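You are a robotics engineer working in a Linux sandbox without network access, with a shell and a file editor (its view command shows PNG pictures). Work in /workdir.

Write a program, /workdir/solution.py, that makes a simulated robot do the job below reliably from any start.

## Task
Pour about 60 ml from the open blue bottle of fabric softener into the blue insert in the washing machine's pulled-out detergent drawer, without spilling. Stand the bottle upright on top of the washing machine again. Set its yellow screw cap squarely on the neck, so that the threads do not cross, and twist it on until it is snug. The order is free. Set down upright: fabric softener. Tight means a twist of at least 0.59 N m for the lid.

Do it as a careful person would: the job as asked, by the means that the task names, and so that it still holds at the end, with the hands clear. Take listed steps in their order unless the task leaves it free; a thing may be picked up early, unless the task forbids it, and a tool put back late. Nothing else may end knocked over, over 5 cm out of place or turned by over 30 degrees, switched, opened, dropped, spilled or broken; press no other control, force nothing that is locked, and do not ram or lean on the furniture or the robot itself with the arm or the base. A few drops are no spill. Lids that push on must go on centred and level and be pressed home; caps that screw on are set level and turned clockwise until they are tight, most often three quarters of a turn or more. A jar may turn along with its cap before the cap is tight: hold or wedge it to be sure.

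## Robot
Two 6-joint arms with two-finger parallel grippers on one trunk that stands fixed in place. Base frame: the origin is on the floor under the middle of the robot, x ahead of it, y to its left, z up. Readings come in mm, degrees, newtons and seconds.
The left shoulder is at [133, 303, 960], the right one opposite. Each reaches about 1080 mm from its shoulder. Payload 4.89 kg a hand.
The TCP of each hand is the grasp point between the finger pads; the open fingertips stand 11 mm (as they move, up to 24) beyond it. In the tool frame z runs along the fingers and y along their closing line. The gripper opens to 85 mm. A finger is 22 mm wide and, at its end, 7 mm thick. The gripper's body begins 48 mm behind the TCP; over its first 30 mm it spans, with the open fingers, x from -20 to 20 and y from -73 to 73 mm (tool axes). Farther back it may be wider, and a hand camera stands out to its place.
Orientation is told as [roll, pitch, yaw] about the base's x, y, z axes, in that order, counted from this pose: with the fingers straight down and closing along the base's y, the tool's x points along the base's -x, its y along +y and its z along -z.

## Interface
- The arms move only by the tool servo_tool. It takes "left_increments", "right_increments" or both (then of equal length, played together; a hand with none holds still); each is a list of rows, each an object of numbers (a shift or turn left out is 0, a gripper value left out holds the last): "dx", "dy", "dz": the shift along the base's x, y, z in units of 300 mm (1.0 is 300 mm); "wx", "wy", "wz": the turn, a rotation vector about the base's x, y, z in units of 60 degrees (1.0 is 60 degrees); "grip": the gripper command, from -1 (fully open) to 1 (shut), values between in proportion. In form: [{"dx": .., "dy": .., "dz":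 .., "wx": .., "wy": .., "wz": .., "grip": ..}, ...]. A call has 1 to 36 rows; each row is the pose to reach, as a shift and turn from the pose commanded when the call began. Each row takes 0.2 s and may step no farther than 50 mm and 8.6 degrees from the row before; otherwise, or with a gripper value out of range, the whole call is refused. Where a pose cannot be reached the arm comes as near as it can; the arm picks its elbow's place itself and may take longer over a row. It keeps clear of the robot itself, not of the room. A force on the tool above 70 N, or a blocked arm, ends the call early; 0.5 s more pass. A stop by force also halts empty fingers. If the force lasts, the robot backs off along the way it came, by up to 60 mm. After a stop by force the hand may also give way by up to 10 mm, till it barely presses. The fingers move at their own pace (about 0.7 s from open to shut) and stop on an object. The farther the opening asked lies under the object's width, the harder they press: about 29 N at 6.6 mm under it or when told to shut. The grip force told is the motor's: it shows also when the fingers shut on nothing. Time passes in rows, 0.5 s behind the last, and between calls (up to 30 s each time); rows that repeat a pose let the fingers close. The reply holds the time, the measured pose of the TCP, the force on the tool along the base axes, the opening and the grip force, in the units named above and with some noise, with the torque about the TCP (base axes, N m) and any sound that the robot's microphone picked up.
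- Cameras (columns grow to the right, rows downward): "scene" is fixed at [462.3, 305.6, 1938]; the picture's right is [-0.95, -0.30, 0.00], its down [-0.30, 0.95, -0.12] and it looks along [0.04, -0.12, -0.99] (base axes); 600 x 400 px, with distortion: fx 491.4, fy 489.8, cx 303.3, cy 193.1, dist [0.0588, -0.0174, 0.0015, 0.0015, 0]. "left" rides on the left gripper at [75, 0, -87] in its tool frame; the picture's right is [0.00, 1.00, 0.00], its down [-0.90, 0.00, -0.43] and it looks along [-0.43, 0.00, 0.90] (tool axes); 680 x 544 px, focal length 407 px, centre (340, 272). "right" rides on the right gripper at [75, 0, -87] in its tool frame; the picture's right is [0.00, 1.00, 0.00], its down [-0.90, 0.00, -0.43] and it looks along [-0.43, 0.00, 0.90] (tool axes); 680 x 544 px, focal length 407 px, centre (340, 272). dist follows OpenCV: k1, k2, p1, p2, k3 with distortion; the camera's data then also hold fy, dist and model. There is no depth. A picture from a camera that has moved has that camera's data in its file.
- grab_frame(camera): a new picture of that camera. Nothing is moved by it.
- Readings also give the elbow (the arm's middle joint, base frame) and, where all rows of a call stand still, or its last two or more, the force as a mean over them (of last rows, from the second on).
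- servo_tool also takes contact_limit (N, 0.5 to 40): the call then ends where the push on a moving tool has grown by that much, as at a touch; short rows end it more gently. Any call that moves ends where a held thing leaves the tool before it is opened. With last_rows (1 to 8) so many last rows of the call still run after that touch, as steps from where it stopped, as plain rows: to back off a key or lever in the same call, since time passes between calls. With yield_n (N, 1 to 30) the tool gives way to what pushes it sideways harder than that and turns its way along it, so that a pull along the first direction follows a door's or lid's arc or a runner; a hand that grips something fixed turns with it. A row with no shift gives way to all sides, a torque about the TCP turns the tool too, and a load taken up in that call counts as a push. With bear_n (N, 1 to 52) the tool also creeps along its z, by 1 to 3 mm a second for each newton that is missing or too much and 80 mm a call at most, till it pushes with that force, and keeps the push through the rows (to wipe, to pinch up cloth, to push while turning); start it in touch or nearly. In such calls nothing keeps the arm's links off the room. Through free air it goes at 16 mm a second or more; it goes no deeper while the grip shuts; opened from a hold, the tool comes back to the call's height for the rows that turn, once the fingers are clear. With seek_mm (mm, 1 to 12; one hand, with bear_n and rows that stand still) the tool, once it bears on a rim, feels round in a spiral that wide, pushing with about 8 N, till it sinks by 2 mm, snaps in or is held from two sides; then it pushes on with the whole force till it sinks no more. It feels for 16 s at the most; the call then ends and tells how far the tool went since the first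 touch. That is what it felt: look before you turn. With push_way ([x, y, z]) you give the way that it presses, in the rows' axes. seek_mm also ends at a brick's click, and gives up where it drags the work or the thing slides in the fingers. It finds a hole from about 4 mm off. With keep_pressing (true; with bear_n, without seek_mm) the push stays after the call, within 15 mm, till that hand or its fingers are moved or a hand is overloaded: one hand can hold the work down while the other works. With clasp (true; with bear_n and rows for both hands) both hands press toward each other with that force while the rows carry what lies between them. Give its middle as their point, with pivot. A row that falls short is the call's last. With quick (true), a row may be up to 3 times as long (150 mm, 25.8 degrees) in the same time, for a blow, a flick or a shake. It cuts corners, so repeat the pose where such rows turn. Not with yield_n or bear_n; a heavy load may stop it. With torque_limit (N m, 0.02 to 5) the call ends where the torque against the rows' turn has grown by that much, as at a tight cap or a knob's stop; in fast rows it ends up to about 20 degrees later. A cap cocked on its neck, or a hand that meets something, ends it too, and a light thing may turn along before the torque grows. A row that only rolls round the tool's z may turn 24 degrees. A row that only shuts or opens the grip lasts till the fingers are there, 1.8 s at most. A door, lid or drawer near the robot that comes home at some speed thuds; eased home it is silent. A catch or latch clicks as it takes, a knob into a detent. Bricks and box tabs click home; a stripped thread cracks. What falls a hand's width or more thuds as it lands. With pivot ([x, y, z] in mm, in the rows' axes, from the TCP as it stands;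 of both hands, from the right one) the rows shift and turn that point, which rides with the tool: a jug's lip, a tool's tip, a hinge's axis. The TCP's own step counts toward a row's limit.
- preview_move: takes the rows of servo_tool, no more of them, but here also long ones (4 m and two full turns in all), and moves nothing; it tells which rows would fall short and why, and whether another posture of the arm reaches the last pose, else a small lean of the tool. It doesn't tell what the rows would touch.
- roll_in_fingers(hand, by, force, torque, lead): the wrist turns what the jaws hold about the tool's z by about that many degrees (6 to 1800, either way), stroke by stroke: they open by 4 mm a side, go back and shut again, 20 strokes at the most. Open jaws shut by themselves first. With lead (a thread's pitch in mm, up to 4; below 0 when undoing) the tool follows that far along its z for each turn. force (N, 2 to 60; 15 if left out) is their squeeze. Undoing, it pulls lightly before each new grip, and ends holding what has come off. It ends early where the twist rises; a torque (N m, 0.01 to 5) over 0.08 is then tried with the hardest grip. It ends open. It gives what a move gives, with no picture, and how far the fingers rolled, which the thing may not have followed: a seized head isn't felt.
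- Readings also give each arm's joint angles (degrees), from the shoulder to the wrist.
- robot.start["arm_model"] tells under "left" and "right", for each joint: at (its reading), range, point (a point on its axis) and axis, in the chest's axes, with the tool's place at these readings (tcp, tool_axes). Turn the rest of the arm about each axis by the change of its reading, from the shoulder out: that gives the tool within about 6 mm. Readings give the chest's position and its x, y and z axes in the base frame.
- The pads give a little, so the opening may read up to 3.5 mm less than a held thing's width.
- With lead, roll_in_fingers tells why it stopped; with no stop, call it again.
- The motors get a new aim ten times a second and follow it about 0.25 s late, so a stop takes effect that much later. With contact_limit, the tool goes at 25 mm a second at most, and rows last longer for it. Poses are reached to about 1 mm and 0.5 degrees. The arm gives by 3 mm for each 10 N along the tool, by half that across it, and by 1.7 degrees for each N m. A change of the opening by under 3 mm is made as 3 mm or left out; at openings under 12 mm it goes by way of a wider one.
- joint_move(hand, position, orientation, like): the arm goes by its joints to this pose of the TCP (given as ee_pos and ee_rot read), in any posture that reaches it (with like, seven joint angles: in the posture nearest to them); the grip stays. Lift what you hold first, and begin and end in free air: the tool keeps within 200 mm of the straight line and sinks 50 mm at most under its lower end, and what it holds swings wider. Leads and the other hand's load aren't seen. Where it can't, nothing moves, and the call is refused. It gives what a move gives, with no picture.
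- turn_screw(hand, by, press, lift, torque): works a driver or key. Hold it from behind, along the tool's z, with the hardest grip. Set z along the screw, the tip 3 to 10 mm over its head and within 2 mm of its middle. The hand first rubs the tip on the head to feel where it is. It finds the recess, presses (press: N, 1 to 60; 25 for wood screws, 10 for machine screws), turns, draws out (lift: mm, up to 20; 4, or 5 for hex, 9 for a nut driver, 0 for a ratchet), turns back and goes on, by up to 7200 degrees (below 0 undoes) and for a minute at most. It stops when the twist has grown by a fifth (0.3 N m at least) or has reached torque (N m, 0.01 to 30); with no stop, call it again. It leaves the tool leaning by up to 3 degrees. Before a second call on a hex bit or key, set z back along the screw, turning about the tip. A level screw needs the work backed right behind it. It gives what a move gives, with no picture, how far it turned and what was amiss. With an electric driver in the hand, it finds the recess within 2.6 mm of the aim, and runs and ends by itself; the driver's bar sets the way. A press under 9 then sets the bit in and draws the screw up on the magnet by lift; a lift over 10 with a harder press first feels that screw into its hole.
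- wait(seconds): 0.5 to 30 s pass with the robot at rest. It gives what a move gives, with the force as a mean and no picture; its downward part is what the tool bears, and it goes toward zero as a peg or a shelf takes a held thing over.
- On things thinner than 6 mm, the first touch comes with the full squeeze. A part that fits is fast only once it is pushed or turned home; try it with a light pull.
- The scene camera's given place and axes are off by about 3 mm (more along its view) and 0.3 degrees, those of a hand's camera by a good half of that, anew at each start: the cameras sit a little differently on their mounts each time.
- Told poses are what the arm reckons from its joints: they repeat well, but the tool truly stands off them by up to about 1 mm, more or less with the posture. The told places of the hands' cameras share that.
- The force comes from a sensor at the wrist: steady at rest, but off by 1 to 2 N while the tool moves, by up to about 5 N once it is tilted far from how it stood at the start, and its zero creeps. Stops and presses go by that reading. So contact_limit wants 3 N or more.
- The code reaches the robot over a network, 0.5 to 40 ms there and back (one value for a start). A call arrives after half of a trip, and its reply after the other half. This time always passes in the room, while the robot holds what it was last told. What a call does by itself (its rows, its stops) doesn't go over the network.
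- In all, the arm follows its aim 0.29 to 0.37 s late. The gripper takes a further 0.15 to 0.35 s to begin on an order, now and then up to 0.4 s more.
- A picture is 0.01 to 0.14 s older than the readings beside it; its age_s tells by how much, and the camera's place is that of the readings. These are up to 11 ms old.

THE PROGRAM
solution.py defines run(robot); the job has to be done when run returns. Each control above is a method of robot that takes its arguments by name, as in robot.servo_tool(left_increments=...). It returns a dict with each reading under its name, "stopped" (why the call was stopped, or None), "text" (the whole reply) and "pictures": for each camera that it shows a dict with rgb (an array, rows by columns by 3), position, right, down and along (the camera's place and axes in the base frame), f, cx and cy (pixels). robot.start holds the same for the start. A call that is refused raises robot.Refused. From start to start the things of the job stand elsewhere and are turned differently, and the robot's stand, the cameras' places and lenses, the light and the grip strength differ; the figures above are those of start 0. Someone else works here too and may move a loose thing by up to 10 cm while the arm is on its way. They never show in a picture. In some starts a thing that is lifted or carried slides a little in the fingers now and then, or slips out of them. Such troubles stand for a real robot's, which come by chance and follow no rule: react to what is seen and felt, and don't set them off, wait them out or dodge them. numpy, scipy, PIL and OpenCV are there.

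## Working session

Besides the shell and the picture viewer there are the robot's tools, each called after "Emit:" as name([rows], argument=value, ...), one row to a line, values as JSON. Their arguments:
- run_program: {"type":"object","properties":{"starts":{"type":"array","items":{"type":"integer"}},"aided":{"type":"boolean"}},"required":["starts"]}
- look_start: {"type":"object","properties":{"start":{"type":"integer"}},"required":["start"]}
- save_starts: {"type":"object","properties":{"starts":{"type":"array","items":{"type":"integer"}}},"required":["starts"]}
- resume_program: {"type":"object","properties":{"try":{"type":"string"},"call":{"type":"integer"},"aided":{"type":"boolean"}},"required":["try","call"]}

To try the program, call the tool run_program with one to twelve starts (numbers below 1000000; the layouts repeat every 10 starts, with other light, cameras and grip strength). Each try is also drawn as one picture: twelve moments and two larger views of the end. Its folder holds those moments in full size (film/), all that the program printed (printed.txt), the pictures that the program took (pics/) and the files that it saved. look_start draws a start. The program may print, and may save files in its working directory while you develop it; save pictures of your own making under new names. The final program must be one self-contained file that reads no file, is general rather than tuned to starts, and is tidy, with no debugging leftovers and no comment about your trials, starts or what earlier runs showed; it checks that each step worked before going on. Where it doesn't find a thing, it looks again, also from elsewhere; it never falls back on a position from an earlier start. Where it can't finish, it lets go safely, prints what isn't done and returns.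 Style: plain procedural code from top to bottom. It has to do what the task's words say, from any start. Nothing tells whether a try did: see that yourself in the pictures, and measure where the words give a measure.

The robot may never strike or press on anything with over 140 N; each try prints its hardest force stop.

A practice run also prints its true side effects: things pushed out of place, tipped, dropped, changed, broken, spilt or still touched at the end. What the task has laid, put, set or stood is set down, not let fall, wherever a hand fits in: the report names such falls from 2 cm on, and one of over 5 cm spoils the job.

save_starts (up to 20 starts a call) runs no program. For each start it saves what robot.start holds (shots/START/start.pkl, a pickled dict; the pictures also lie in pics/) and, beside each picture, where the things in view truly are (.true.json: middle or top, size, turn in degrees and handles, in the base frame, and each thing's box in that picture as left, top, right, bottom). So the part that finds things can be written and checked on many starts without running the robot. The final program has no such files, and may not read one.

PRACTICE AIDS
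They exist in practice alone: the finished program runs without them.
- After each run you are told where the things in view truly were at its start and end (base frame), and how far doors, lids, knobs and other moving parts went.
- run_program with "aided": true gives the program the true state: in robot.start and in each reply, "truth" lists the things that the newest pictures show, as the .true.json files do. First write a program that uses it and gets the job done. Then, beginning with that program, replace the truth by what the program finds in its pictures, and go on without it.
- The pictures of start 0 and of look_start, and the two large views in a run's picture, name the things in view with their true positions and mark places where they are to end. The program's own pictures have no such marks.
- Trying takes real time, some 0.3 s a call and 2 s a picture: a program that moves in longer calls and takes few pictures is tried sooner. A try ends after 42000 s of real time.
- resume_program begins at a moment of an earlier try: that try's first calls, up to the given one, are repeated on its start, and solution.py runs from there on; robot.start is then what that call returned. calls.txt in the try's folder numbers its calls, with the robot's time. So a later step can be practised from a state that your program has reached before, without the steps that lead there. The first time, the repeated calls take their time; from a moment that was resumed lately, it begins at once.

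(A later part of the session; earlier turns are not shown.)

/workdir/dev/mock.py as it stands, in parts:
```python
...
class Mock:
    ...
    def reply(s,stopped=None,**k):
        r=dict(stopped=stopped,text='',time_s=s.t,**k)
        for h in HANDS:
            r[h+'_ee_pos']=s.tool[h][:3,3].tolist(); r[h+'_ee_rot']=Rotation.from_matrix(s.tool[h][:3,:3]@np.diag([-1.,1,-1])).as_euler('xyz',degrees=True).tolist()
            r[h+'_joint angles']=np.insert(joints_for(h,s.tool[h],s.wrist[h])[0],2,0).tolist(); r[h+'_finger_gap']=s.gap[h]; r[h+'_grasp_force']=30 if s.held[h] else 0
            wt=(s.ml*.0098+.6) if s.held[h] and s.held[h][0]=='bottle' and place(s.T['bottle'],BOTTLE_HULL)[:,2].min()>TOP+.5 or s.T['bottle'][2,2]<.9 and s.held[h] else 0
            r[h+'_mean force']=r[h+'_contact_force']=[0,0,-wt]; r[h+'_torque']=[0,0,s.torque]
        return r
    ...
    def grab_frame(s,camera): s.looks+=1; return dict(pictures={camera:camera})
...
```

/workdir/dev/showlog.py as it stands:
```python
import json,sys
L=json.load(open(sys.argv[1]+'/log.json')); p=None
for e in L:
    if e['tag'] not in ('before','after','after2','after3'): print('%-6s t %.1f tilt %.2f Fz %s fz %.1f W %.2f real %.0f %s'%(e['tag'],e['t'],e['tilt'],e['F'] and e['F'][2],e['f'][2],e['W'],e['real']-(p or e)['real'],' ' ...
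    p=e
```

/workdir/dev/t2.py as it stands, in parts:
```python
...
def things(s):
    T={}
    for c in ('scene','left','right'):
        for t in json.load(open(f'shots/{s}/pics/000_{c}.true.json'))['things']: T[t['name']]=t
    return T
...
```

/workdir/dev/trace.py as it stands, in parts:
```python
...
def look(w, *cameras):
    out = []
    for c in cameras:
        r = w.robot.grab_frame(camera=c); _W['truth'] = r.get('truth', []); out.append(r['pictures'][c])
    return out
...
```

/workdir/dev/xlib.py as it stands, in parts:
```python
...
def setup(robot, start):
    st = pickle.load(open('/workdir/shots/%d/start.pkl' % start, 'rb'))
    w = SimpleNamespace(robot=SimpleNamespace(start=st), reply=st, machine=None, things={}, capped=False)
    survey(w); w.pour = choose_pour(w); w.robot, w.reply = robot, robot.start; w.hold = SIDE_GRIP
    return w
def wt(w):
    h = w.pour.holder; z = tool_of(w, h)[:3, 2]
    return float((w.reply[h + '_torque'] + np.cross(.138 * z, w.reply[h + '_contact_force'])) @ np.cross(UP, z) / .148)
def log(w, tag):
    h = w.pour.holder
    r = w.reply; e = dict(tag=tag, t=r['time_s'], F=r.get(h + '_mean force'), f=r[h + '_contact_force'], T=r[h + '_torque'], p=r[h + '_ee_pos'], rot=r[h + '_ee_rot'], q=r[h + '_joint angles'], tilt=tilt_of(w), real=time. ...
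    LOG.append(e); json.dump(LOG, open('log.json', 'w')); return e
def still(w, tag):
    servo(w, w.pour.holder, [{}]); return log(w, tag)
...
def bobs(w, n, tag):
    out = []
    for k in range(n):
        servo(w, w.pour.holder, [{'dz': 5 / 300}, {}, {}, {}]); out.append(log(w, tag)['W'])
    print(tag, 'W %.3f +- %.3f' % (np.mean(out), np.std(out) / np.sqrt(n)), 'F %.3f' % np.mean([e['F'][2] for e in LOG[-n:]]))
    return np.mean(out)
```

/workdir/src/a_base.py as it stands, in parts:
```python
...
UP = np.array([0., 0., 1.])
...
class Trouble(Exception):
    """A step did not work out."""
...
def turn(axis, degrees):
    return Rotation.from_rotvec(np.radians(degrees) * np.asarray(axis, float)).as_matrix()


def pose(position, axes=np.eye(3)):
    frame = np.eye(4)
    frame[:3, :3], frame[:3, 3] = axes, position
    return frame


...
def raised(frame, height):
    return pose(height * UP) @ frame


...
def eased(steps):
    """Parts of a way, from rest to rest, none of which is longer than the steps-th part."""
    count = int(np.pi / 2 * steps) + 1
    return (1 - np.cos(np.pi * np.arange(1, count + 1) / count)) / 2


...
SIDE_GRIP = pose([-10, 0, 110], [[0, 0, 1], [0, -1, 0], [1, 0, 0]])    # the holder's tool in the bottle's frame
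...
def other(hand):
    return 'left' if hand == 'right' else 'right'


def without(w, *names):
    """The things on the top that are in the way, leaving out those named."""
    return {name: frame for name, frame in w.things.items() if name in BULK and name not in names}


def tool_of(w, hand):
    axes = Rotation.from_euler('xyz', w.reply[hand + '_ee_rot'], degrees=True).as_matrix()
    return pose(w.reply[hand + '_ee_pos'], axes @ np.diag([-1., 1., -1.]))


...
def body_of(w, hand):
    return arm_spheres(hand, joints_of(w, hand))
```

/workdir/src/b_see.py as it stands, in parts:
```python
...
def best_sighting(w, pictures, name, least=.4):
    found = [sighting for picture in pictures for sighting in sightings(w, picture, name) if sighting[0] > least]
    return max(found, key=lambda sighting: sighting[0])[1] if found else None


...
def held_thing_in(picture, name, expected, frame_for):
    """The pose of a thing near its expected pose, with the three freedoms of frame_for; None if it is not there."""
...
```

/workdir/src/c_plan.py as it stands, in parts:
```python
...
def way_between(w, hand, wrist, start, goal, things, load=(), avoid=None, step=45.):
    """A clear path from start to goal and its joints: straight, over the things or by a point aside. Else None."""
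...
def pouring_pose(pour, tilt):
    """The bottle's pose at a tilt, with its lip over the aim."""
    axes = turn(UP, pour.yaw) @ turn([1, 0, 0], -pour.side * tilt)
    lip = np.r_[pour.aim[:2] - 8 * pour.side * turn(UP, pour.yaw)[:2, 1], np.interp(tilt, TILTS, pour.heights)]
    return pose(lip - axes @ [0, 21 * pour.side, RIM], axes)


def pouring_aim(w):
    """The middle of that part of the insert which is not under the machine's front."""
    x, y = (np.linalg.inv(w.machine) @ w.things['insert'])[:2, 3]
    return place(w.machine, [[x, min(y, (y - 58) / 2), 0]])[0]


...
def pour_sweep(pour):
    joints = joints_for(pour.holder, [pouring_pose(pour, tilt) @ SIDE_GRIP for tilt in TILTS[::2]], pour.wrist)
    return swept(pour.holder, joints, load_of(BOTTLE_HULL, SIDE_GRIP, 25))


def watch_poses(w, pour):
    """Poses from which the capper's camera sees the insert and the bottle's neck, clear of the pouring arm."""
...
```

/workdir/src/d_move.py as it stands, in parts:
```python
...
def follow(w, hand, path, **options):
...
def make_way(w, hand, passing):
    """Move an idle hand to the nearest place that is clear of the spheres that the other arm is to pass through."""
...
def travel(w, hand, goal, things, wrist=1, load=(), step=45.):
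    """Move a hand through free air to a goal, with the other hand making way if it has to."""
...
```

```bash
cd /workdir && cat > src/f_pour.py <<'E'
# ---------------------------------------------------------------- pouring

ML = 0.0098             # the weight of a millilitre
SENSOR = 0.138          # m from the wrist's force sensor to the TCP
SHORTFALL = 9.          # ml that may be missing from the dose
TILT_STEP = 0.4         # near the level, a degree of tilt lets about 50 ml out
TRICKLE = 11.           # ml/s; a thinner stream soon breaks off
LAG = 0.75              # s that the stream goes on after the order to tilt back


def load_on(w):
    """What the level holder bears, in ml. It is told by the torque at the wrist, which drifts less than the force."""
    holder = w.pour.holder
    along = tool_of(w, holder)[:3, 2]
    torque = w.reply[holder + '_torque'] + np.cross(SENSOR * along, w.reply[holder + '_contact_force'])
    return torque @ np.cross(UP, along) / (SENSOR - SIDE_GRIP[0, 3] / 1000) / ML


def weigh(w, count):
    """The holder's mean load over a number of small moves, each of which leaves the sensor with another error."""
    loads = []
    for _ in range(count):
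        tool = tool_of(w, w.pour.holder)
        follow(w, w.pour.holder, [raised(tool, 5), tool, tool, tool])
        loads.append(load_on(w))
    return np.mean(loads)


def tilt_of(w):
    bottle = tool_of(w, w.pour.holder) @ np.linalg.inv(w.hold)
    return np.degrees(np.arccos(np.clip(bottle[2, 2], -1, 1)))


def tilt_to(w, tilt, pace=4.):
    """Tilt the bottle by at most pace degrees a row, with its lip kept over the aim."""
    now = tilt_of(w)
    tilts = now + (tilt - now) * eased(abs(tilt - now) / pace)
    follow(w, w.pour.holder, [pouring_pose(w.pour, t) @ w.hold for t in tilts])


def roll_through(w, tilts):
    """Change the bottle's tilt by these amounts, one a row, with the wrist's roll alone."""
    tool = tool_of(w, w.pour.holder)
    follow(w, w.pour.holder, [tool @ pose([0, 0, 0], turn(UP, -w.pour.side * tilt)) for tilt in tilts])


def go_watch(w):
    """Take the capper to where its camera sees the insert, or at least out of the way of the pour."""
    capper = other(w.pour.holder)
    for watch in watch_poses(w, w.pour):
        if way_between(w, capper, 1, tool_of(w, capper), watch, without(w), avoid=body_of(w, w.pour.holder)):
            return travel(w, capper, watch, without(w))
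    make_way(w, capper, pour_sweep(w.pour))


def aim_at_insert(w):
    """Aim for where the insert shows now."""
    for camera in (other(w.pour.holder), 'scene'):
        seen = best_sighting(w, look(w, camera), 'insert')
        if seen is not None:
            w.things['insert'] = seen
            if np.linalg.norm(pouring_aim(w) - w.pour.aim) > 20:
                raise Trouble('the insert is not where it was')
            w.pour.aim = pouring_aim(w)
            return
    raise Trouble('cannot see the insert')


def check_hold(w):
    """See how the bottle sits in the fingers now, in case it has slid."""
    def slid(numbers):
        return pose(SIDE_GRIP[:3, 3] + [numbers[0], 0, numbers[1]], turn([0, 1, 0], numbers[2])) @ pose(-SIDE_GRIP[:3, 3])

    tool = tool_of(w, w.pour.holder)
    for camera in (other(w.pour.holder), 'scene'):
        bottle = held_thing_in(*look(w, camera), 'bottle', tool @ np.linalg.inv(w.hold), slid)
        if bottle is not None:
            w.hold = np.linalg.inv(bottle) @ tool
            return
    raise Trouble('cannot see the bottle in the hand')


def trickle(w, amount, full):
    """Tilt on by a step whenever the stream flags, and tilt back once amount ml have left. Returns how much has.

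    At rest the force follows the stream closely, but each step leaves it with a new error. What has left
    by then is therefore a blend of what the stream's rate suggests and what the load has fallen below full.
    """
    holder, poured, rate = w.pour.holder, 0., 0.
    for _ in range(20):
        before, since, rate_before = poured, w.reply['time_s'], rate
        roll_through(w, [TILT_STEP])
        readings = [(w.reply['time_s'], w.reply[holder + '_contact_force'][2] / ML, full - load_on(w))]
        while len(readings) < 3 or rate > TRICKLE or rate > 3 and amount - poured < 3 * rate:
            roll_through(w, [0])
            readings.append((w.reply['time_s'], w.reply[holder + '_mean force'][2] / ML, full - load_on(w)))
            times, forces, lost = np.array(readings).T
            if len(readings) == 2:
                rate = (rate_before + np.clip((lost[1] - lost[0]) / (times[1] - times[0]), 0, 2 * TRICKLE)) / 2
            else:
                rate = (forces[-1] - forces[-2]) / (times[-1] - times[-2])
            by_rate = before + (rate_before + rate) / 2 * (times[1] - since) + forces[-1] - forces[1]
            by_load = np.mean([*(lost - forces)[1:] + forces[-1], lost[0] + rate * (times[1] - times[0]) + forces[-1] - forces[1]])
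            poured = .4 * by_rate + .6 * by_load
            seconds_left = (amount - poured) / max(rate, 3) - LAG
            if seconds_left < .9:
                roll_through(w, [0] * int(max(seconds_left, 0) / .2) + [-2, -4, -6])
                return poured + max(rate, 0) * (max(seconds_left, 0) + LAG)
        if rate < 3 and amount - poured < SHORTFALL:
            break
    roll_through(w, [-2, -4, -6])
    return poured
E
cat > dev/simdose.py <<'E'
import sys,glob,numpy as np
G={}
exec(''.join(open(f).read() for f in sorted(glob.glob('src/[a-f]_*.py'))),G)
from types import SimpleNamespace as NS
def trial(seed,amount,verbose=False):
    r=np.random.default_rng(seed); S=NS(th=-r.uniform(1,2.5),cmd=0,p=0.,q=0.,on=False,t=0.,bf=0.,bt=r.normal(0,4.5),since=0,hs=r.uniform(12,45),he=r.uniform(-5,8),q0=r.uniform(6,10),k=r.uniform(.12,.22),delay=r.uniform(.1,.9)); S.cmd=S.th
    w=NS(pour=NS(holder='right'),reply={'time_s':0})
    def adv(dt):
        ps=[]
        for _ in range(round(dt/.05)):
            h=S.th*52-S.p
            if not S.on:
                S.since=S.since+.05 if h>S.hs else 0
                if S.since>S.delay: S.on=True
            elif h<S.he: S.on=False; S.since=0; S.hs=r.uniform(12,45)
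            S.q+=((S.q0+S.k*h if S.on else 0)-S.q)*.05/(.35 if S.on else .2); S.p+=S.q*.05; S.t+=.05; ps.append(S.p)
        return np.mean(ps)
    def roll(w,ts):
        c0=S.cmd; adv(.1); adv(.3); m=None
        for t in ts:
            if c0+t!=S.cmd:
                S.cmd=c0+t; S.th=S.cmd+r.uniform(-.2,.2); S.bf=.6*S.bf+r.normal(0,26); S.bt=.6*S.bt+r.normal(0,3.6)
            m=adv(.2)
        adv(.3)
        w.reply={'time_s':S.t,'right_mean force':[0,0,(m+S.bf+r.normal(0,1.5))*.0098],'right_contact_force':[0,0,(S.p+S.bf+r.normal(0,10))*.0098]}; S.L=-(S.p+S.bt+r.normal(0,3.3))
        if verbose: print('%.1f th %.2f p %.0f q %.0f'%(S.t,S.th,S.p,S.q),ts)
    G['roll_through']=roll; G['load_on']=lambda w:S.L
    est=G['trickle'](w,amount,r.normal(0,3)); adv(1); return S.p,est,S.t
if __name__=='__main__':
    for amount in (60,20,12):
        x=np.array([trial(s,amount) for s in range(600)]); print(amount,'mean %.1f sd %.1f'%(x[:,0].mean(),x[:,0].std()),np.percentile(x[:,0],[0,1,5,25,50,75,95,99,100]).round(),'est err %.1f %.1f'%((x[:,1]-x[:,0]).mean(),(x[:,1]-x[:,0]).std()),'t %.0f'%x[:,2].mean())
E
python dev/simdose.py
```

```text
60 mean 54.4 sd 10.5 [24. 33. 39. 47. 54. 62. 72. 78. 82.] est err 8.4 9.0 t 23
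20 mean 23.2 sd 9.0 [ 0.  0.  0. 21. 25. 29. 35. 38. 42.] est err 3.4 7.5 t 19
12 mean 10.3 sd 12.1 [ 0.  0.  0.  0.  0. 22. 30. 35. 40.] est err 3.3 7.4 t 13
```

```bash
cd /workdir && cat > dev/alt.py <<'E'
def trickle(w, amount, full):
    holder, rests = w.pour.holder, 2
    state, spread = np.zeros(4), np.diag([4., 0., 25., 1e6])
    steps = 0
    while True:
        poured, rate = state[:2]
        seconds_left = (amount - poured) / max(rate, 3) - P['lag']
        if seconds_left < .9 or steps > 20 or rests >= 2 and rate < 3 and amount - poured < P['short']:
            break
        stepping = rests >= P['rests'] and rate < P['trickle'] and (rate < 3 or seconds_left > P['sl'])
        rests, steps, before = 0 if stepping else rests + 1, steps + stepping, w.reply['time_s']
        roll_through(w, [P['step'] * stepping])
        dt = w.reply['time_s'] - before
        ahead = np.array([[1, dt, 0, 0], [0, 1, 0, 0], [0, 0, 1 - .4 * stepping, 0], [0, 0, 0, 1]])
        spread = ahead @ (spread + np.diag([0, P['q'], 0, 0])) @ ahead.T + np.diag([P['p'], 0, 13 * stepping, 1e3 * stepping])
        seen = np.array([[1, 0, 1, 0], [1, -.35, 0, 1]])
        force = w.reply[holder + ('_contact_force' if stepping else '_mean force')][2] / ML
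        gain = spread @ seen.T @ np.linalg.inv(seen @ spread @ seen.T + np.diag([12, 120 if stepping else 3]))
        state = ahead @ state
        state = state + gain @ ([full - load_on(w), force] - seen @ state)
        state[1] = max(state[1], 0) if P['clip'] else state[1]
        spread = spread - gain @ seen @ spread
    wait = int(np.clip(seconds_left, 0, .9) / .2) if rate > 3 else 0
    roll_through(w, [0] * wait + [-2, -4, -6])
    return poured + rate * (wait * .2 + P['lag'])
E
cat > dev/simdose2.py <<'E'
import sys; sys.path.insert(0,'dev')
from simdose import *
exec(open('dev/alt.py').read(),G)
base=dict(lag=.55,short=9,rests=2,trickle=11,sl=2.,step=.4,q=12,p=1,clip=0)
def ev(**k):
    G['P']=dict(base,**k); out=''
    for amount in (60,20,12):
        x=np.array([trial(s,amount) for s in range(300)]); out+=' | %d: %.1f sd %.1f '%(amount,x[:,0].mean(),x[:,0].std())+str(np.percentile(x[:,0],[1,5,95,99]).round())+' e %.1f'%((x[:,1]-x[:,0]).std())
    print(k,out,flush=True)
ev()
for k,vs in dict(step=(.25,.6),q=(5,25),p=(0,5),clip=(1,),trickle=(4,14),rests=(1,3),sl=(1.2,3)).items():
    for v in vs: ev(**{k:v})
E
python dev/simdose2.py
```

```text
{}  | 60: 56.4 sd 9.0 [39. 42. 72. 74.] e 7.6 | 20: 24.4 sd 7.6 [ 0. 10. 35. 37.] e 6.8 | 12: 9.1 sd 11.6 [ 0.  0. 30. 33.] e 7.7
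{'step': 0.25}  | 60: 55.7 sd 9.1 [36. 42. 70. 73.] e 7.9 | 20: 22.4 sd 8.6 [ 0.  0. 33. 36.] e 7.1 | 12: 6.0 sd 10.0 [ 0.  0. 25. 31.] e 7.2
{'step': 0.6}  | 60: 54.9 sd 7.7 [39. 43. 68. 74.] e 6.6 | 20: 25.8 sd 6.9 [ 0. 17. 35. 41.] e 6.2 | 12: 12.1 sd 11.9 [ 0.  0. 30. 33.] e 7.9
{'q': 5}  | 60: 57.7 sd 8.7 [40. 44. 73. 77.] e 7.1 | 20: 25.6 sd 7.6 [ 0. 14. 35. 39.] e 6.4 | 12: 10.0 sd 12.3 [ 0.  0. 30. 35.] e 7.5
{'q': 25}  | 60: 56.2 sd 8.8 [39. 42. 71. 74.] e 7.2 | 20: 22.8 sd 8.3 [ 0.  0. 33. 37.] e 7.2 | 12: 8.3 sd 11.1 [ 0.  0. 28. 31.] e 8.1
{'p': 0}  | 60: 56.1 sd 9.1 [39. 42. 72. 75.] e 7.7 | 20: 24.2 sd 7.7 [ 0.  0. 35. 37.] e 6.8 | 12: 9.3 sd 11.7 [ 0.  0. 30. 33.] e 7.7
{'p': 5}  | 60: 57.1 sd 8.5 [40. 43. 72. 76.] e 7.1 | 20: 24.5 sd 7.7 [ 0. 10. 35. 38.] e 6.6 | 12: 8.8 sd 11.7 [ 0.  0. 30. 33.] e 7.9
{'clip': 1}  | 60: 56.3 sd 9.0 [39. 42. 72. 74.] e 7.6 | 20: 24.2 sd 7.5 [ 0. 12. 34. 37.] e 6.6 | 12: 9.0 sd 11.6 [ 0.  0. 30. 33.] e 7.9
{'trickle': 4}  | 60: 56.4 sd 9.0 [38. 42. 71. 75.] e 7.7 | 20: 24.3 sd 7.5 [ 0. 10. 35. 37.] e 6.8 | 12: 9.1 sd 11.6 [ 0.  0. 30. 33.] e 7.7
{'trickle': 14}  | 60: 56.7 sd 8.4 [40. 44. 71. 74.] e 7.2 | 20: 24.4 sd 7.6 [ 0. 10. 35. 37.] e 6.8 | 12: 9.1 sd 11.6 [ 0.  0. 30. 33.] e 7.7
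{'rests': 1}  | 60: 57.5 sd 7.1 [42. 47. 70. 75.] e 6.5 | 20: 27.0 sd 8.7 [ 0. 12. 39. 43.] e 8.2 | 12: 14.4 sd 11.9 [ 0.  0. 31. 34.] e 9.6
{'rests': 3}  | 60: 54.2 sd 9.0 [35. 41. 69. 76.] e 7.6 | 20: 23.8 sd 7.9 [ 0.  0. 33. 38.] e 6.8 | 12: 6.6 sd 10.8 [ 0.  0. 28. 31.] e 6.9
{'sl': 1.2}  | 60: 56.3 sd 8.8 [39. 42. 71. 75.] e 7.3 | 20: 24.4 sd 7.8 [ 0.  0. 35. 37.] e 6.9 | 12: 9.1 sd 11.7 [ 0.  0. 30. 34.] e 7.7
{'sl': 3}  | 60: 56.2 sd 9.5 [39. 42. 73. 76.] e 8.0 | 20: 24.3 sd 7.4 [ 0. 12. 35. 37.] e 6.7 | 12: 9.3 sd 11.8 [ 0.  0. 30. 34.] e 7.9
```

```bash
cd /workdir && cat > dev/x4.py <<'E'

def run(robot):
    w = setup(robot, 2); h = w.pour.holder; c = other(h)
    for name, call in (('grab', lambda: robot.grab_frame(camera='scene')), ('preview', lambda: robot.preview_move(right_increments=[{}])), ('wait', lambda: robot.wait(seconds=.5))):
        for pause in (0, .1):
            out = []; t0 = time.time()
            for k in range(10):
                time.sleep(pause); r = call()
                if k == 0 and not pause: print(name, [x for x in r if not x.startswith('left')], r['text'][:300] if name == 'preview' else '')
                if h + '_torque' not in r: break
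                w.reply = r; out.append((r['time_s'], round(wt(w) / .0098, 1)))
            print(name, pause, out, time.time() - t0)
E
cat src/[a-g]_*.py dev/xlib.py dev/x4.py > solution.py
```

```text
(no output)
```

Emit:
resume_program(try="011_start2", call=23)

```text
start 2: the program ran to its end; ended at 84 s after 24 calls; force stops 0; side effects: fabric softener tipped; fabric softener is still touched; picture: runs/015_start2/film.png
truly, at the start (base frame, mm): fabric softener middle [497.0, 192.0, 981.0], turned -97.0 degrees; detergent insert middle [455.0, 15.0, 766.0], turned 40.0 degrees; washing machine top top [640.0, 310.0, 850.0], turned -90.0 degrees
truly, at the end (base frame, mm): fabric softener middle [519.0, -98.0, 920.0], turned -148.0 degrees; detergent insert middle [455.0, 15.0, 766.0], turned 40.0 degrees; washing machine top top [640.0, 310.0, 850.0], turned -90.0 degrees; washing machine detergent drawer middle [454.0, -33.0, 763.0], slid to 170.0 (shut 0.0, open 170.0); washing machine programme dial middle [633.0, 68.0, 779.0], turned to 0.0 degrees (shut 0.0, open 300.0); lid middle [800.0, 220.0, 868.0], turned -90.0 degrees
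truly, parts that move: washing machine detergent drawer slides from 0 (shut) to 170 (open) mm: 170 at the start, 170 to 170 on the way, 170 at the end; washing machine programme dial turns from 0 (shut) to 300 (open) degrees: 0 at the start, 0 to 0 on the way, 0 at the end
grab ['stopped', 'text', 'taken', 'pictures'] 
grab 0 [] 21.39563775062561
grab 0.1 [] 0.8891339302062988
preview ['stopped', 'text', 'every row is in reach', 'pictures'] every row is in reach
preview 0 [] 0.08125066757202148
preview 0.1 [] 0.44753074645996094
wait ['stopped', 'text', 'time_s', 'right_ee_pos', 'right_ee_rot', 'right_contact_force', 'right_mean force', 'right_torque', 'right_finger_gap', 'right_grasp_force', 'right_joint angles', 'right_elbow', 'chest position', 'chest axes', 'pictures'] 
wait 0 [(63.5, 445.3), (64.5, 454.7), (65.5, 447.5), (66.5, 448.9), (67.5, 445.5), (68.5, 445.5), (69.5, 445.3), (70.5, 451.4), (71.6, 445.6), (72.6, 451.6)] 26.944398403167725
wait 0.1 [(73.7, 451.1), (74.8, 447.6), (75.9, 445.5), (77.0, 448.8), (78.1, 447.5), (79.2, 445.2), (80.3, 455.1), (81.4, 448.9), (82.5, 451.3), (83.6, 451.0)] 30.68580436706543
```

```bash
cd /workdir && cat > dev/x5.py <<'E'

def run(robot):
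    w = setup(robot, 2); h = w.pour.holder; c = other(h)
    aim_at_insert(w); tilt_to(w, 70)
    bobs(w, 16, 'before')
    tilt_to(w, 89.7, 2.5)
    still(w, 'a'); still(w, 'b'); look(w, c)
    for step in [.3] * 9 + [.2] * 5:
        roll(w, [step]); look(w, c); a = still(w, 'a'); look(w, c)
        for k in range(8):
            b = still(w, 'b'); look(w, c)
            if b['F'][2] - a['F'][2] < .025: break
            a = b
    roll(w, [-2, -4, -6]); look(w, c)
    for k in range(2): still(w, 'back'); look(w, c)
    tilt_to(w, 70)
    bobs(w, 16, 'after')
    look(w, c, 'scene')
E
cat src/[a-g]_*.py dev/xlib.py dev/x5.py > solution.py; sed -i "s/' '.join(e\['text'\])\[:100\]/''/" dev/showlog.py
```

```text
(no output)
```

Emit:
resume_program(try="011_start2", call=23)

```text
start 2: the program ran to its end; ended at 168 s after 147 calls; force stops 0; side effects: fabric softener tipped; fabric softener is still touched; picture: runs/016_start2/film.png
truly, at the start (base frame, mm): fabric softener middle [497.0, 192.0, 981.0], turned -97.0 degrees; detergent insert middle [455.0, 15.0, 766.0], turned 40.0 degrees; washing machine top top [640.0, 310.0, 850.0], turned -90.0 degrees
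truly, at the end (base frame, mm): fabric softener middle [521.0, -105.0, 900.0], turned -150.0 degrees; detergent insert middle [455.0, 15.0, 766.0], turned 40.0 degrees; washing machine top top [640.0, 310.0, 850.0], turned -90.0 degrees; washing machine detergent drawer middle [454.0, -33.0, 763.0], slid to 170.0 (shut 0.0, open 170.0); washing machine programme dial middle [633.0, 68.0, 779.0], turned to 0.0 degrees (shut 0.0, open 300.0); washing machine door middle [638.0, 61.0, 510.0], turned to 0.0 degrees (shut 0.0, open 125.0); lid middle [800.0, 220.0, 868.0], turned -90.0 degrees
truly, parts that move: washing machine detergent drawer slides from 0 (shut) to 170 (open) mm: 170 at the start, 170 to 170 on the way, 170 at the end; washing machine programme dial turns from 0 (shut) to 300 (open) degrees: 0 at the start, 0 to 0 on the way, 0 at the end; washing machine door turns from 0 (shut) to 125 (open) degrees: 0 at the start, 0 to 0 on the way, 0 at the end
before W 4.483 +- 0.016 F -1.393
after W 3.240 +- 0.015 F -0.315
```

```bash
cd /workdir; cat > dev/showlog.py <<'E'
import json,sys,numpy as np
L=json.load(open(sys.argv[1]+'/log.json')); p=None
W0=np.mean([e['W'] for e in L if e['tag']=='before'])
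for e in L:
    if e['tag'] not in ('before','after','after2','after3'):
        d='%5.1f'%((e['F'][2]-p['F'][2])/.0098) if e['F'] and p['F'] and e['tag']!='roll' else '     '
        print('%-6s t %.1f tilt %.2f q6 %.1f dF %s lost %5.1f real %.0f'%(e['tag'],e['t'],e['tilt'],e['q'][-1],d,(W0-e['W'])/.0098,e['real']-(p or e)['real']))
    p=e
E
python dev/showlog.py runs/016_start2; ls runs/016_start2/pics/*left.png | wc -l
```

```text
a      t 92.1 tilt 89.60 q6 -89.7 dF -33.7 lost  -4.0 real 201
b      t 93.0 tilt 89.60 q6 -89.7 dF   3.1 lost  -7.7 real 3
roll   t 93.9 tilt 90.10 q6 -90.1 dF       lost  -0.1 real 65
a      t 94.8 tilt 90.10 q6 -90.1 dF       lost  -0.1 real 30
b      t 95.7 tilt 90.10 q6 -90.1 dF  -2.0 lost   3.5 real 4
roll   t 96.6 tilt 90.10 q6 -90.1 dF       lost   9.2 real 3
a      t 97.5 tilt 90.10 q6 -90.1 dF       lost   5.9 real 3
b      t 98.5 tilt 90.10 q6 -90.1 dF   1.0 lost   3.5 real 3
roll   t 99.4 tilt 90.60 q6 -90.5 dF       lost  13.2 real 74
a      t 100.3 tilt 90.60 q6 -90.5 dF       lost  19.2 real 22
b      t 101.2 tilt 90.60 q6 -90.5 dF  -2.0 lost   7.3 real 4
roll   t 102.1 tilt 91.00 q6 -91.0 dF       lost  15.6 real 53
a      t 103.0 tilt 91.00 q6 -91.0 dF       lost  25.1 real 118
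b      t 103.9 tilt 91.00 q6 -91.0 dF   7.1 lost  34.5 real 123
b      t 104.8 tilt 91.00 q6 -91.0 dF   2.0 lost  34.5 real 14
roll   t 105.8 tilt 91.00 q6 -91.0 dF       lost  25.1 real 4
a      t 106.7 tilt 91.00 q6 -91.0 dF       lost  25.2 real 4
b      t 107.6 tilt 91.00 q6 -91.0 dF  -1.0 lost  25.2 real 4
roll   t 108.5 tilt 91.70 q6 -91.8 dF       lost  27.2 real 66
a      t 109.4 tilt 91.70 q6 -91.8 dF       lost  34.1 real 131
b      t 110.3 tilt 91.70 q6 -91.8 dF   6.1 lost  36.8 real 124
b      t 111.2 tilt 91.70 q6 -91.8 dF   2.0 lost  34.1 real 16
roll   t 112.1 tilt 91.70 q6 -91.8 dF       lost  36.7 real 4
a      t 113.0 tilt 91.70 q6 -91.8 dF       lost  40.0 real 3
b      t 114.0 tilt 91.70 q6 -91.8 dF  -2.0 lost  40.1 real 3
roll   t 114.9 tilt 92.20 q6 -92.3 dF       lost  36.7 real 65
a      t 115.8 tilt 92.20 q6 -92.3 dF       lost  49.8 real 149
b      t 116.7 tilt 92.20 q6 -92.3 dF   8.2 lost  49.7 real 139
b      t 117.6 tilt 92.20 q6 -92.3 dF   5.1 lost  55.6 real 24
b      t 118.5 tilt 92.20 q6 -92.3 dF   1.0 lost  55.7 real 4
roll   t 119.4 tilt 92.20 q6 -92.3 dF       lost  47.4 real 4
a      t 120.3 tilt 92.20 q6 -92.3 dF       lost  49.7 real 3
b      t 121.2 tilt 92.20 q6 -92.3 dF   2.0 lost  49.7 real 4
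roll   t 122.2 tilt 92.70 q6 -92.7 dF       lost  56.2 real 73
a      t 123.1 tilt 92.70 q6 -92.7 dF       lost  69.1 real 153
b      t 124.0 tilt 92.70 q6 -92.7 dF  11.2 lost  84.5 real 130
b      t 124.9 tilt 92.70 q6 -92.7 dF   2.0 lost  78.6 real 22
roll   t 125.8 tilt 92.70 q6 -92.7 dF       lost  71.5 real 4
a      t 126.7 tilt 92.70 q6 -92.7 dF       lost  78.6 real 4
b      t 127.6 tilt 92.70 q6 -92.7 dF   1.0 lost  65.7 real 3
roll   t 128.8 tilt 93.10 q6 -93.1 dF       lost  71.4 real 57
a      t 129.8 tilt 93.10 q6 -93.1 dF       lost  83.5 real 155
b      t 130.7 tilt 93.10 q6 -93.1 dF   5.1 lost 106.0 real 155
b      t 131.6 tilt 93.10 q6 -93.1 dF   2.0 lost  96.6 real 39
roll   t 132.5 tilt 93.10 q6 -93.1 dF       lost 100.1 real 4
a      t 133.4 tilt 93.10 q6 -93.1 dF       lost 102.3 real 3
b      t 134.3 tilt 93.10 q6 -93.1 dF   1.0 lost 106.0 real 4
roll   t 135.2 tilt 93.50 q6 -93.6 dF       lost  98.7 real 62
a      t 136.1 tilt 93.50 q6 -93.6 dF       lost 114.1 real 150
b      t 137.0 tilt 93.50 q6 -93.6 dF   8.2 lost 120.1 real 146
b      t 137.9 tilt 93.50 q6 -93.6 dF   5.1 lost 120.1 real 78
b      t 138.9 tilt 93.50 q6 -93.6 dF   0.0 lost 120.3 real 4
roll   t 140.2 tilt 87.30 q6 -87.3 dF       lost 125.8 real 140
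back   t 141.1 tilt 87.30 q6 -87.3 dF       lost 120.9 real 108
back   t 142.0 tilt 87.20 q6 -87.3 dF   2.0 lost 130.5 real 16
56
```

```bash
cd /workdir && python - <<'E'
import json
L=json.load(open('runs/016_start2/log.json'))
for e in L[16:70]: print(e['tag'],e['t'],e['q'][-1],e['F'],e['f'],e['T'],e['p'],'%.0f'%(e['W']/.0098))
E
P=runs/016_start2/pics; python dev/crop.py /tmp/m.png 1.2 $(ls $P/*left.png | sed -n '10,15p;22,27p;29,34p' | sed 's/$/:200,200,440,520/'); cat dev/crop.py
```

```text
a 92.1 -89.7 [-2.97, 2.59, -1.85] [-2.7, 2.8, -1.9] [-0.19, 0.36, -0.65] [521.5, -131.4, 896.0] 461
b 93.0 -89.7 [-3.01, 2.59, -1.82] [-3.1, 2.4, -2.1] [-0.18, 0.34, -0.63] [521.5, -131.4, 896.0] 465
roll 93.9 -90.1 None [-3.0, 2.7, -1.6] [-0.21, 0.39, -0.67] [521.7, -131.4, 896.7] 457
a 94.8 -90.1 [-2.81, 2.77, -1.58] [-2.8, 2.8, -1.6] [-0.21, 0.39, -0.67] [521.7, -131.4, 896.7] 457
b 95.7 -90.1 [-2.83, 2.78, -1.6] [-2.7, 2.7, -1.5] [-0.21, 0.4, -0.64] [521.7, -131.4, 896.7] 454
roll 96.6 -90.1 None [-2.7, 2.8, -1.7] [-0.19, 0.37, -0.67] [521.7, -131.4, 896.7] 448
a 97.5 -90.1 [-2.81, 2.73, -1.67] [-2.8, 2.9, -1.6] [-0.21, 0.38, -0.68] [521.7, -131.4, 896.6] 452
b 98.5 -90.1 [-2.81, 2.73, -1.66] [-2.7, 2.5, -1.5] [-0.21, 0.4, -0.63] [521.7, -131.4, 896.7] 454
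roll 99.4 -90.5 None [-2.6, 2.7, -1.3] [-0.22, 0.41, -0.63] [521.4, -131.2, 895.9] 444
a 100.3 -90.5 [-2.49, 2.57, -1.3] [-2.4, 2.6, -1.3] [-0.22, 0.4, -0.6] [521.4, -131.2, 895.9] 438
b 101.2 -90.5 [-2.47, 2.58, -1.32] [-2.4, 2.4, -1.3] [-0.22, 0.42, -0.58] [521.4, -131.2, 895.9] 450
roll 102.1 -91.0 None [-2.5, 3.1, -1.4] [-0.22, 0.39, -0.68] [521.4, -131.2, 896.2] 442
a 103.0 -91.0 [-2.44, 3.05, -1.39] [-2.3, 3.0, -1.4] [-0.21, 0.38, -0.66] [521.4, -131.2, 896.3] 432
b 103.9 -91.0 [-2.46, 3.06, -1.32] [-2.4, 3.0, -1.3] [-0.21, 0.38, -0.66] [521.4, -131.2, 896.3] 423
b 104.8 -91.0 [-2.43, 3.05, -1.3] [-2.5, 3.0, -1.4] [-0.2, 0.37, -0.67] [521.4, -131.2, 896.3] 423
roll 105.8 -91.0 None [-2.5, 3.3, -1.3] [-0.22, 0.39, -0.7] [521.4, -131.2, 896.3] 432
a 106.7 -91.0 [-2.43, 3.07, -1.31] [-2.3, 3.2, -1.2] [-0.23, 0.4, -0.67] [521.4, -131.2, 896.3] 432
b 107.6 -91.0 [-2.45, 3.09, -1.32] [-2.6, 3.1, -1.2] [-0.23, 0.4, -0.69] [521.4, -131.2, 896.3] 432
roll 108.5 -91.8 None [-2.4, 3.0, -1.4] [-0.22, 0.37, -0.63] [521.6, -131.4, 896.6] 430
a 109.4 -91.8 [-2.43, 2.98, -1.42] [-2.5, 3.0, -1.3] [-0.21, 0.38, -0.64] [521.6, -131.4, 896.6] 423
b 110.3 -91.8 [-2.41, 2.97, -1.36] [-2.3, 3.2, -1.3] [-0.22, 0.37, -0.66] [521.6, -131.4, 896.6] 421
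b 111.2 -91.8 [-2.4, 3.0, -1.34] [-2.5, 3.1, -1.3] [-0.21, 0.38, -0.67] [521.6, -131.4, 896.6] 423
roll 112.1 -91.8 None [-2.5, 2.9, -1.2] [-0.23, 0.38, -0.63] [521.6, -131.4, 896.6] 421
a 113.0 -91.8 [-2.43, 3.01, -1.35] [-2.5, 2.9, -1.4] [-0.2, 0.36, -0.63] [521.6, -131.4, 896.6] 417
b 114.0 -91.8 [-2.41, 3.0, -1.37] [-2.6, 3.0, -1.4] [-0.2, 0.36, -0.64] [521.6, -131.4, 896.7] 417
roll 114.9 -92.3 None [-3.0, 3.0, -1.2] [-0.23, 0.38, -0.67] [520.7, -130.7, 896.2] 421
a 115.8 -92.3 [-2.85, 2.87, -1.11] [-2.9, 2.9, -1.0] [-0.23, 0.39, -0.67] [520.7, -130.8, 896.1] 408
b 116.7 -92.3 [-2.87, 2.88, -1.03] [-3.0, 2.8, -1.0] [-0.23, 0.39, -0.65] [520.7, -130.8, 896.2] 408
b 117.6 -92.3 [-2.86, 2.89, -0.98] [-2.9, 2.9, -1.1] [-0.22, 0.37, -0.67] [520.7, -130.8, 896.2] 402
b 118.5 -92.3 [-2.87, 2.93, -0.97] [-2.9, 2.8, -1.0] [-0.23, 0.38, -0.65] [520.7, -130.8, 896.2] 402
roll 119.4 -92.3 None [-3.0, 3.0, -0.8] [-0.24, 0.42, -0.69] [520.7, -130.8, 896.2] 410
a 120.3 -92.3 [-2.86, 2.86, -1.02] [-2.8, 2.6, -1.0] [-0.23, 0.39, -0.62] [520.7, -130.8, 896.2] 408
b 121.2 -92.3 [-2.85, 2.87, -1.0] [-3.0, 2.9, -1.0] [-0.23, 0.39, -0.67] [520.7, -130.8, 896.2] 408
roll 122.2 -92.7 None [-2.3, 2.8, -0.8] [-0.25, 0.4, -0.62] [520.7, -130.8, 896.6] 401
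a 123.1 -92.7 [-2.26, 2.97, -0.85] [-2.4, 3.1, -0.8] [-0.23, 0.39, -0.66] [520.7, -130.8, 896.6] 388
b 124.0 -92.7 [-2.22, 2.97, -0.74] [-2.0, 2.9, -0.8] [-0.22, 0.37, -0.62] [520.7, -130.8, 896.6] 373
b 124.9 -92.7 [-2.22, 2.97, -0.72] [-2.2, 3.1, -0.7] [-0.23, 0.39, -0.64] [520.7, -130.8, 896.6] 379
roll 125.8 -92.7 None [-2.1, 2.9, -0.9] [-0.23, 0.37, -0.6] [520.7, -130.8, 896.6] 386
a 126.7 -92.7 [-2.26, 2.97, -0.67] [-2.2, 3.1, -0.7] [-0.23, 0.39, -0.64] [520.7, -130.8, 896.6] 379
b 127.6 -92.7 [-2.24, 2.98, -0.66] [-2.2, 3.2, -0.7] [-0.25, 0.4, -0.65] [520.7, -130.8, 896.6] 392
roll 128.8 -93.1 None [-2.4, 2.6, -0.9] [-0.23, 0.37, -0.6] [520.7, -130.8, 896.6] 386
a 129.8 -93.1 [-2.3, 2.73, -0.78] [-2.6, 2.7, -0.8] [-0.24, 0.36, -0.62] [520.7, -130.8, 896.7] 374
b 130.7 -93.1 [-2.29, 2.71, -0.73] [-2.3, 2.8, -0.6] [-0.23, 0.36, -0.61] [520.7, -130.8, 896.7] 351
b 131.6 -93.1 [-2.27, 2.71, -0.71] [-2.2, 2.7, -0.6] [-0.24, 0.37, -0.59] [520.7, -130.8, 896.7] 361
roll 132.5 -93.1 None [-2.4, 2.9, -0.5] [-0.24, 0.38, -0.63] [520.7, -130.8, 896.7] 357
a 133.4 -93.1 [-2.24, 2.72, -0.7] [-2.2, 2.8, -0.9] [-0.21, 0.33, -0.6] [520.7, -130.8, 896.7] 355
b 134.3 -93.1 [-2.26, 2.69, -0.69] [-2.2, 2.7, -0.6] [-0.23, 0.36, -0.6] [520.7, -130.8, 896.7] 351
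roll 135.2 -93.6 None [-2.3, 3.0, -1.0] [-0.21, 0.32, -0.63] [520.7, -130.8, 896.2] 359
a 136.1 -93.6 [-2.31, 2.89, -1.11] [-2.2, 2.9, -1.0] [-0.2, 0.3, -0.62] [520.8, -130.8, 896.2] 343
b 137.0 -93.6 [-2.31, 2.89, -1.03] [-2.4, 2.9, -1.0] [-0.2, 0.29, -0.63] [520.8, -130.8, 896.2] 337
b 137.9 -93.6 [-2.36, 2.91, -0.98] [-2.2, 2.9, -1.0] [-0.2, 0.29, -0.63] [520.8, -130.8, 896.2] 337
b 138.9 -93.6 [-2.36, 2.96, -0.98] [-2.3, 3.0, -0.8] [-0.22, 0.31, -0.64] [520.8, -130.8, 896.2] 337
roll 140.2 -87.3 None [-2.5, 3.1, -0.6] [-0.19, 0.35, -0.67] [520.9, -130.8, 896.6] 332
back 141.1 -87.3 [-2.49, 3.21, -0.48] [-2.6, 3.2, -0.5] [-0.18, 0.38, -0.68] [520.9, -130.8, 896.6] 337
import sys, numpy as np, cv2
from PIL import Image
out=sys.argv[1]; k=int(sys.argv[2]); ims=[]
for spec in sys.argv[3:]:
    f,box=spec.split(':'); x0,y0,x1,y1=map(int,box.split(','))
    a=np.array(Image.open(f).convert('RGB'))[y0:y1,x0:x1]; a=cv2.resize(a,None,fx=k,fy=k,interpolation=cv2.INTER_CUBIC)
    for x in range((x0+19)//20*20,x1,20): cv2.line(a,(int((x-x0+.5)*k),0),(int((x-x0+.5)*k),8),(255,0,0)); cv2.putText(a,str(x),(int((x-x0)*k)-10,20),0,0.4,(255,0,0))
    for y in range((y0+19)//20*20,y1,20): cv2.line(a,(0,int((y-y0+.5)*k)),(8,int((y-y0+.5)*k)),(255,0,0)); cv2.putText(a,str(y),(10,int((y-y0)*k)+5),0,0.4,(255,0,0))
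    ims.append(a)
h=max(a.shape[0] for a in ims); Image.fromarray(np.hstack([np.pad(a,((0,h-a.shape[0]),(0,0),(0,0))) for a in ims])).save(out)Traceback (most recent call last):
  File "/workdir/dev/crop.py", line 3, in <module>
    out=sys.argv[1]; k=int(sys.argv[2]); ims=[]
                       ~~~^^^^^^^^^^^^^
ValueError: invalid literal for int() with base 10: '1.2'
```

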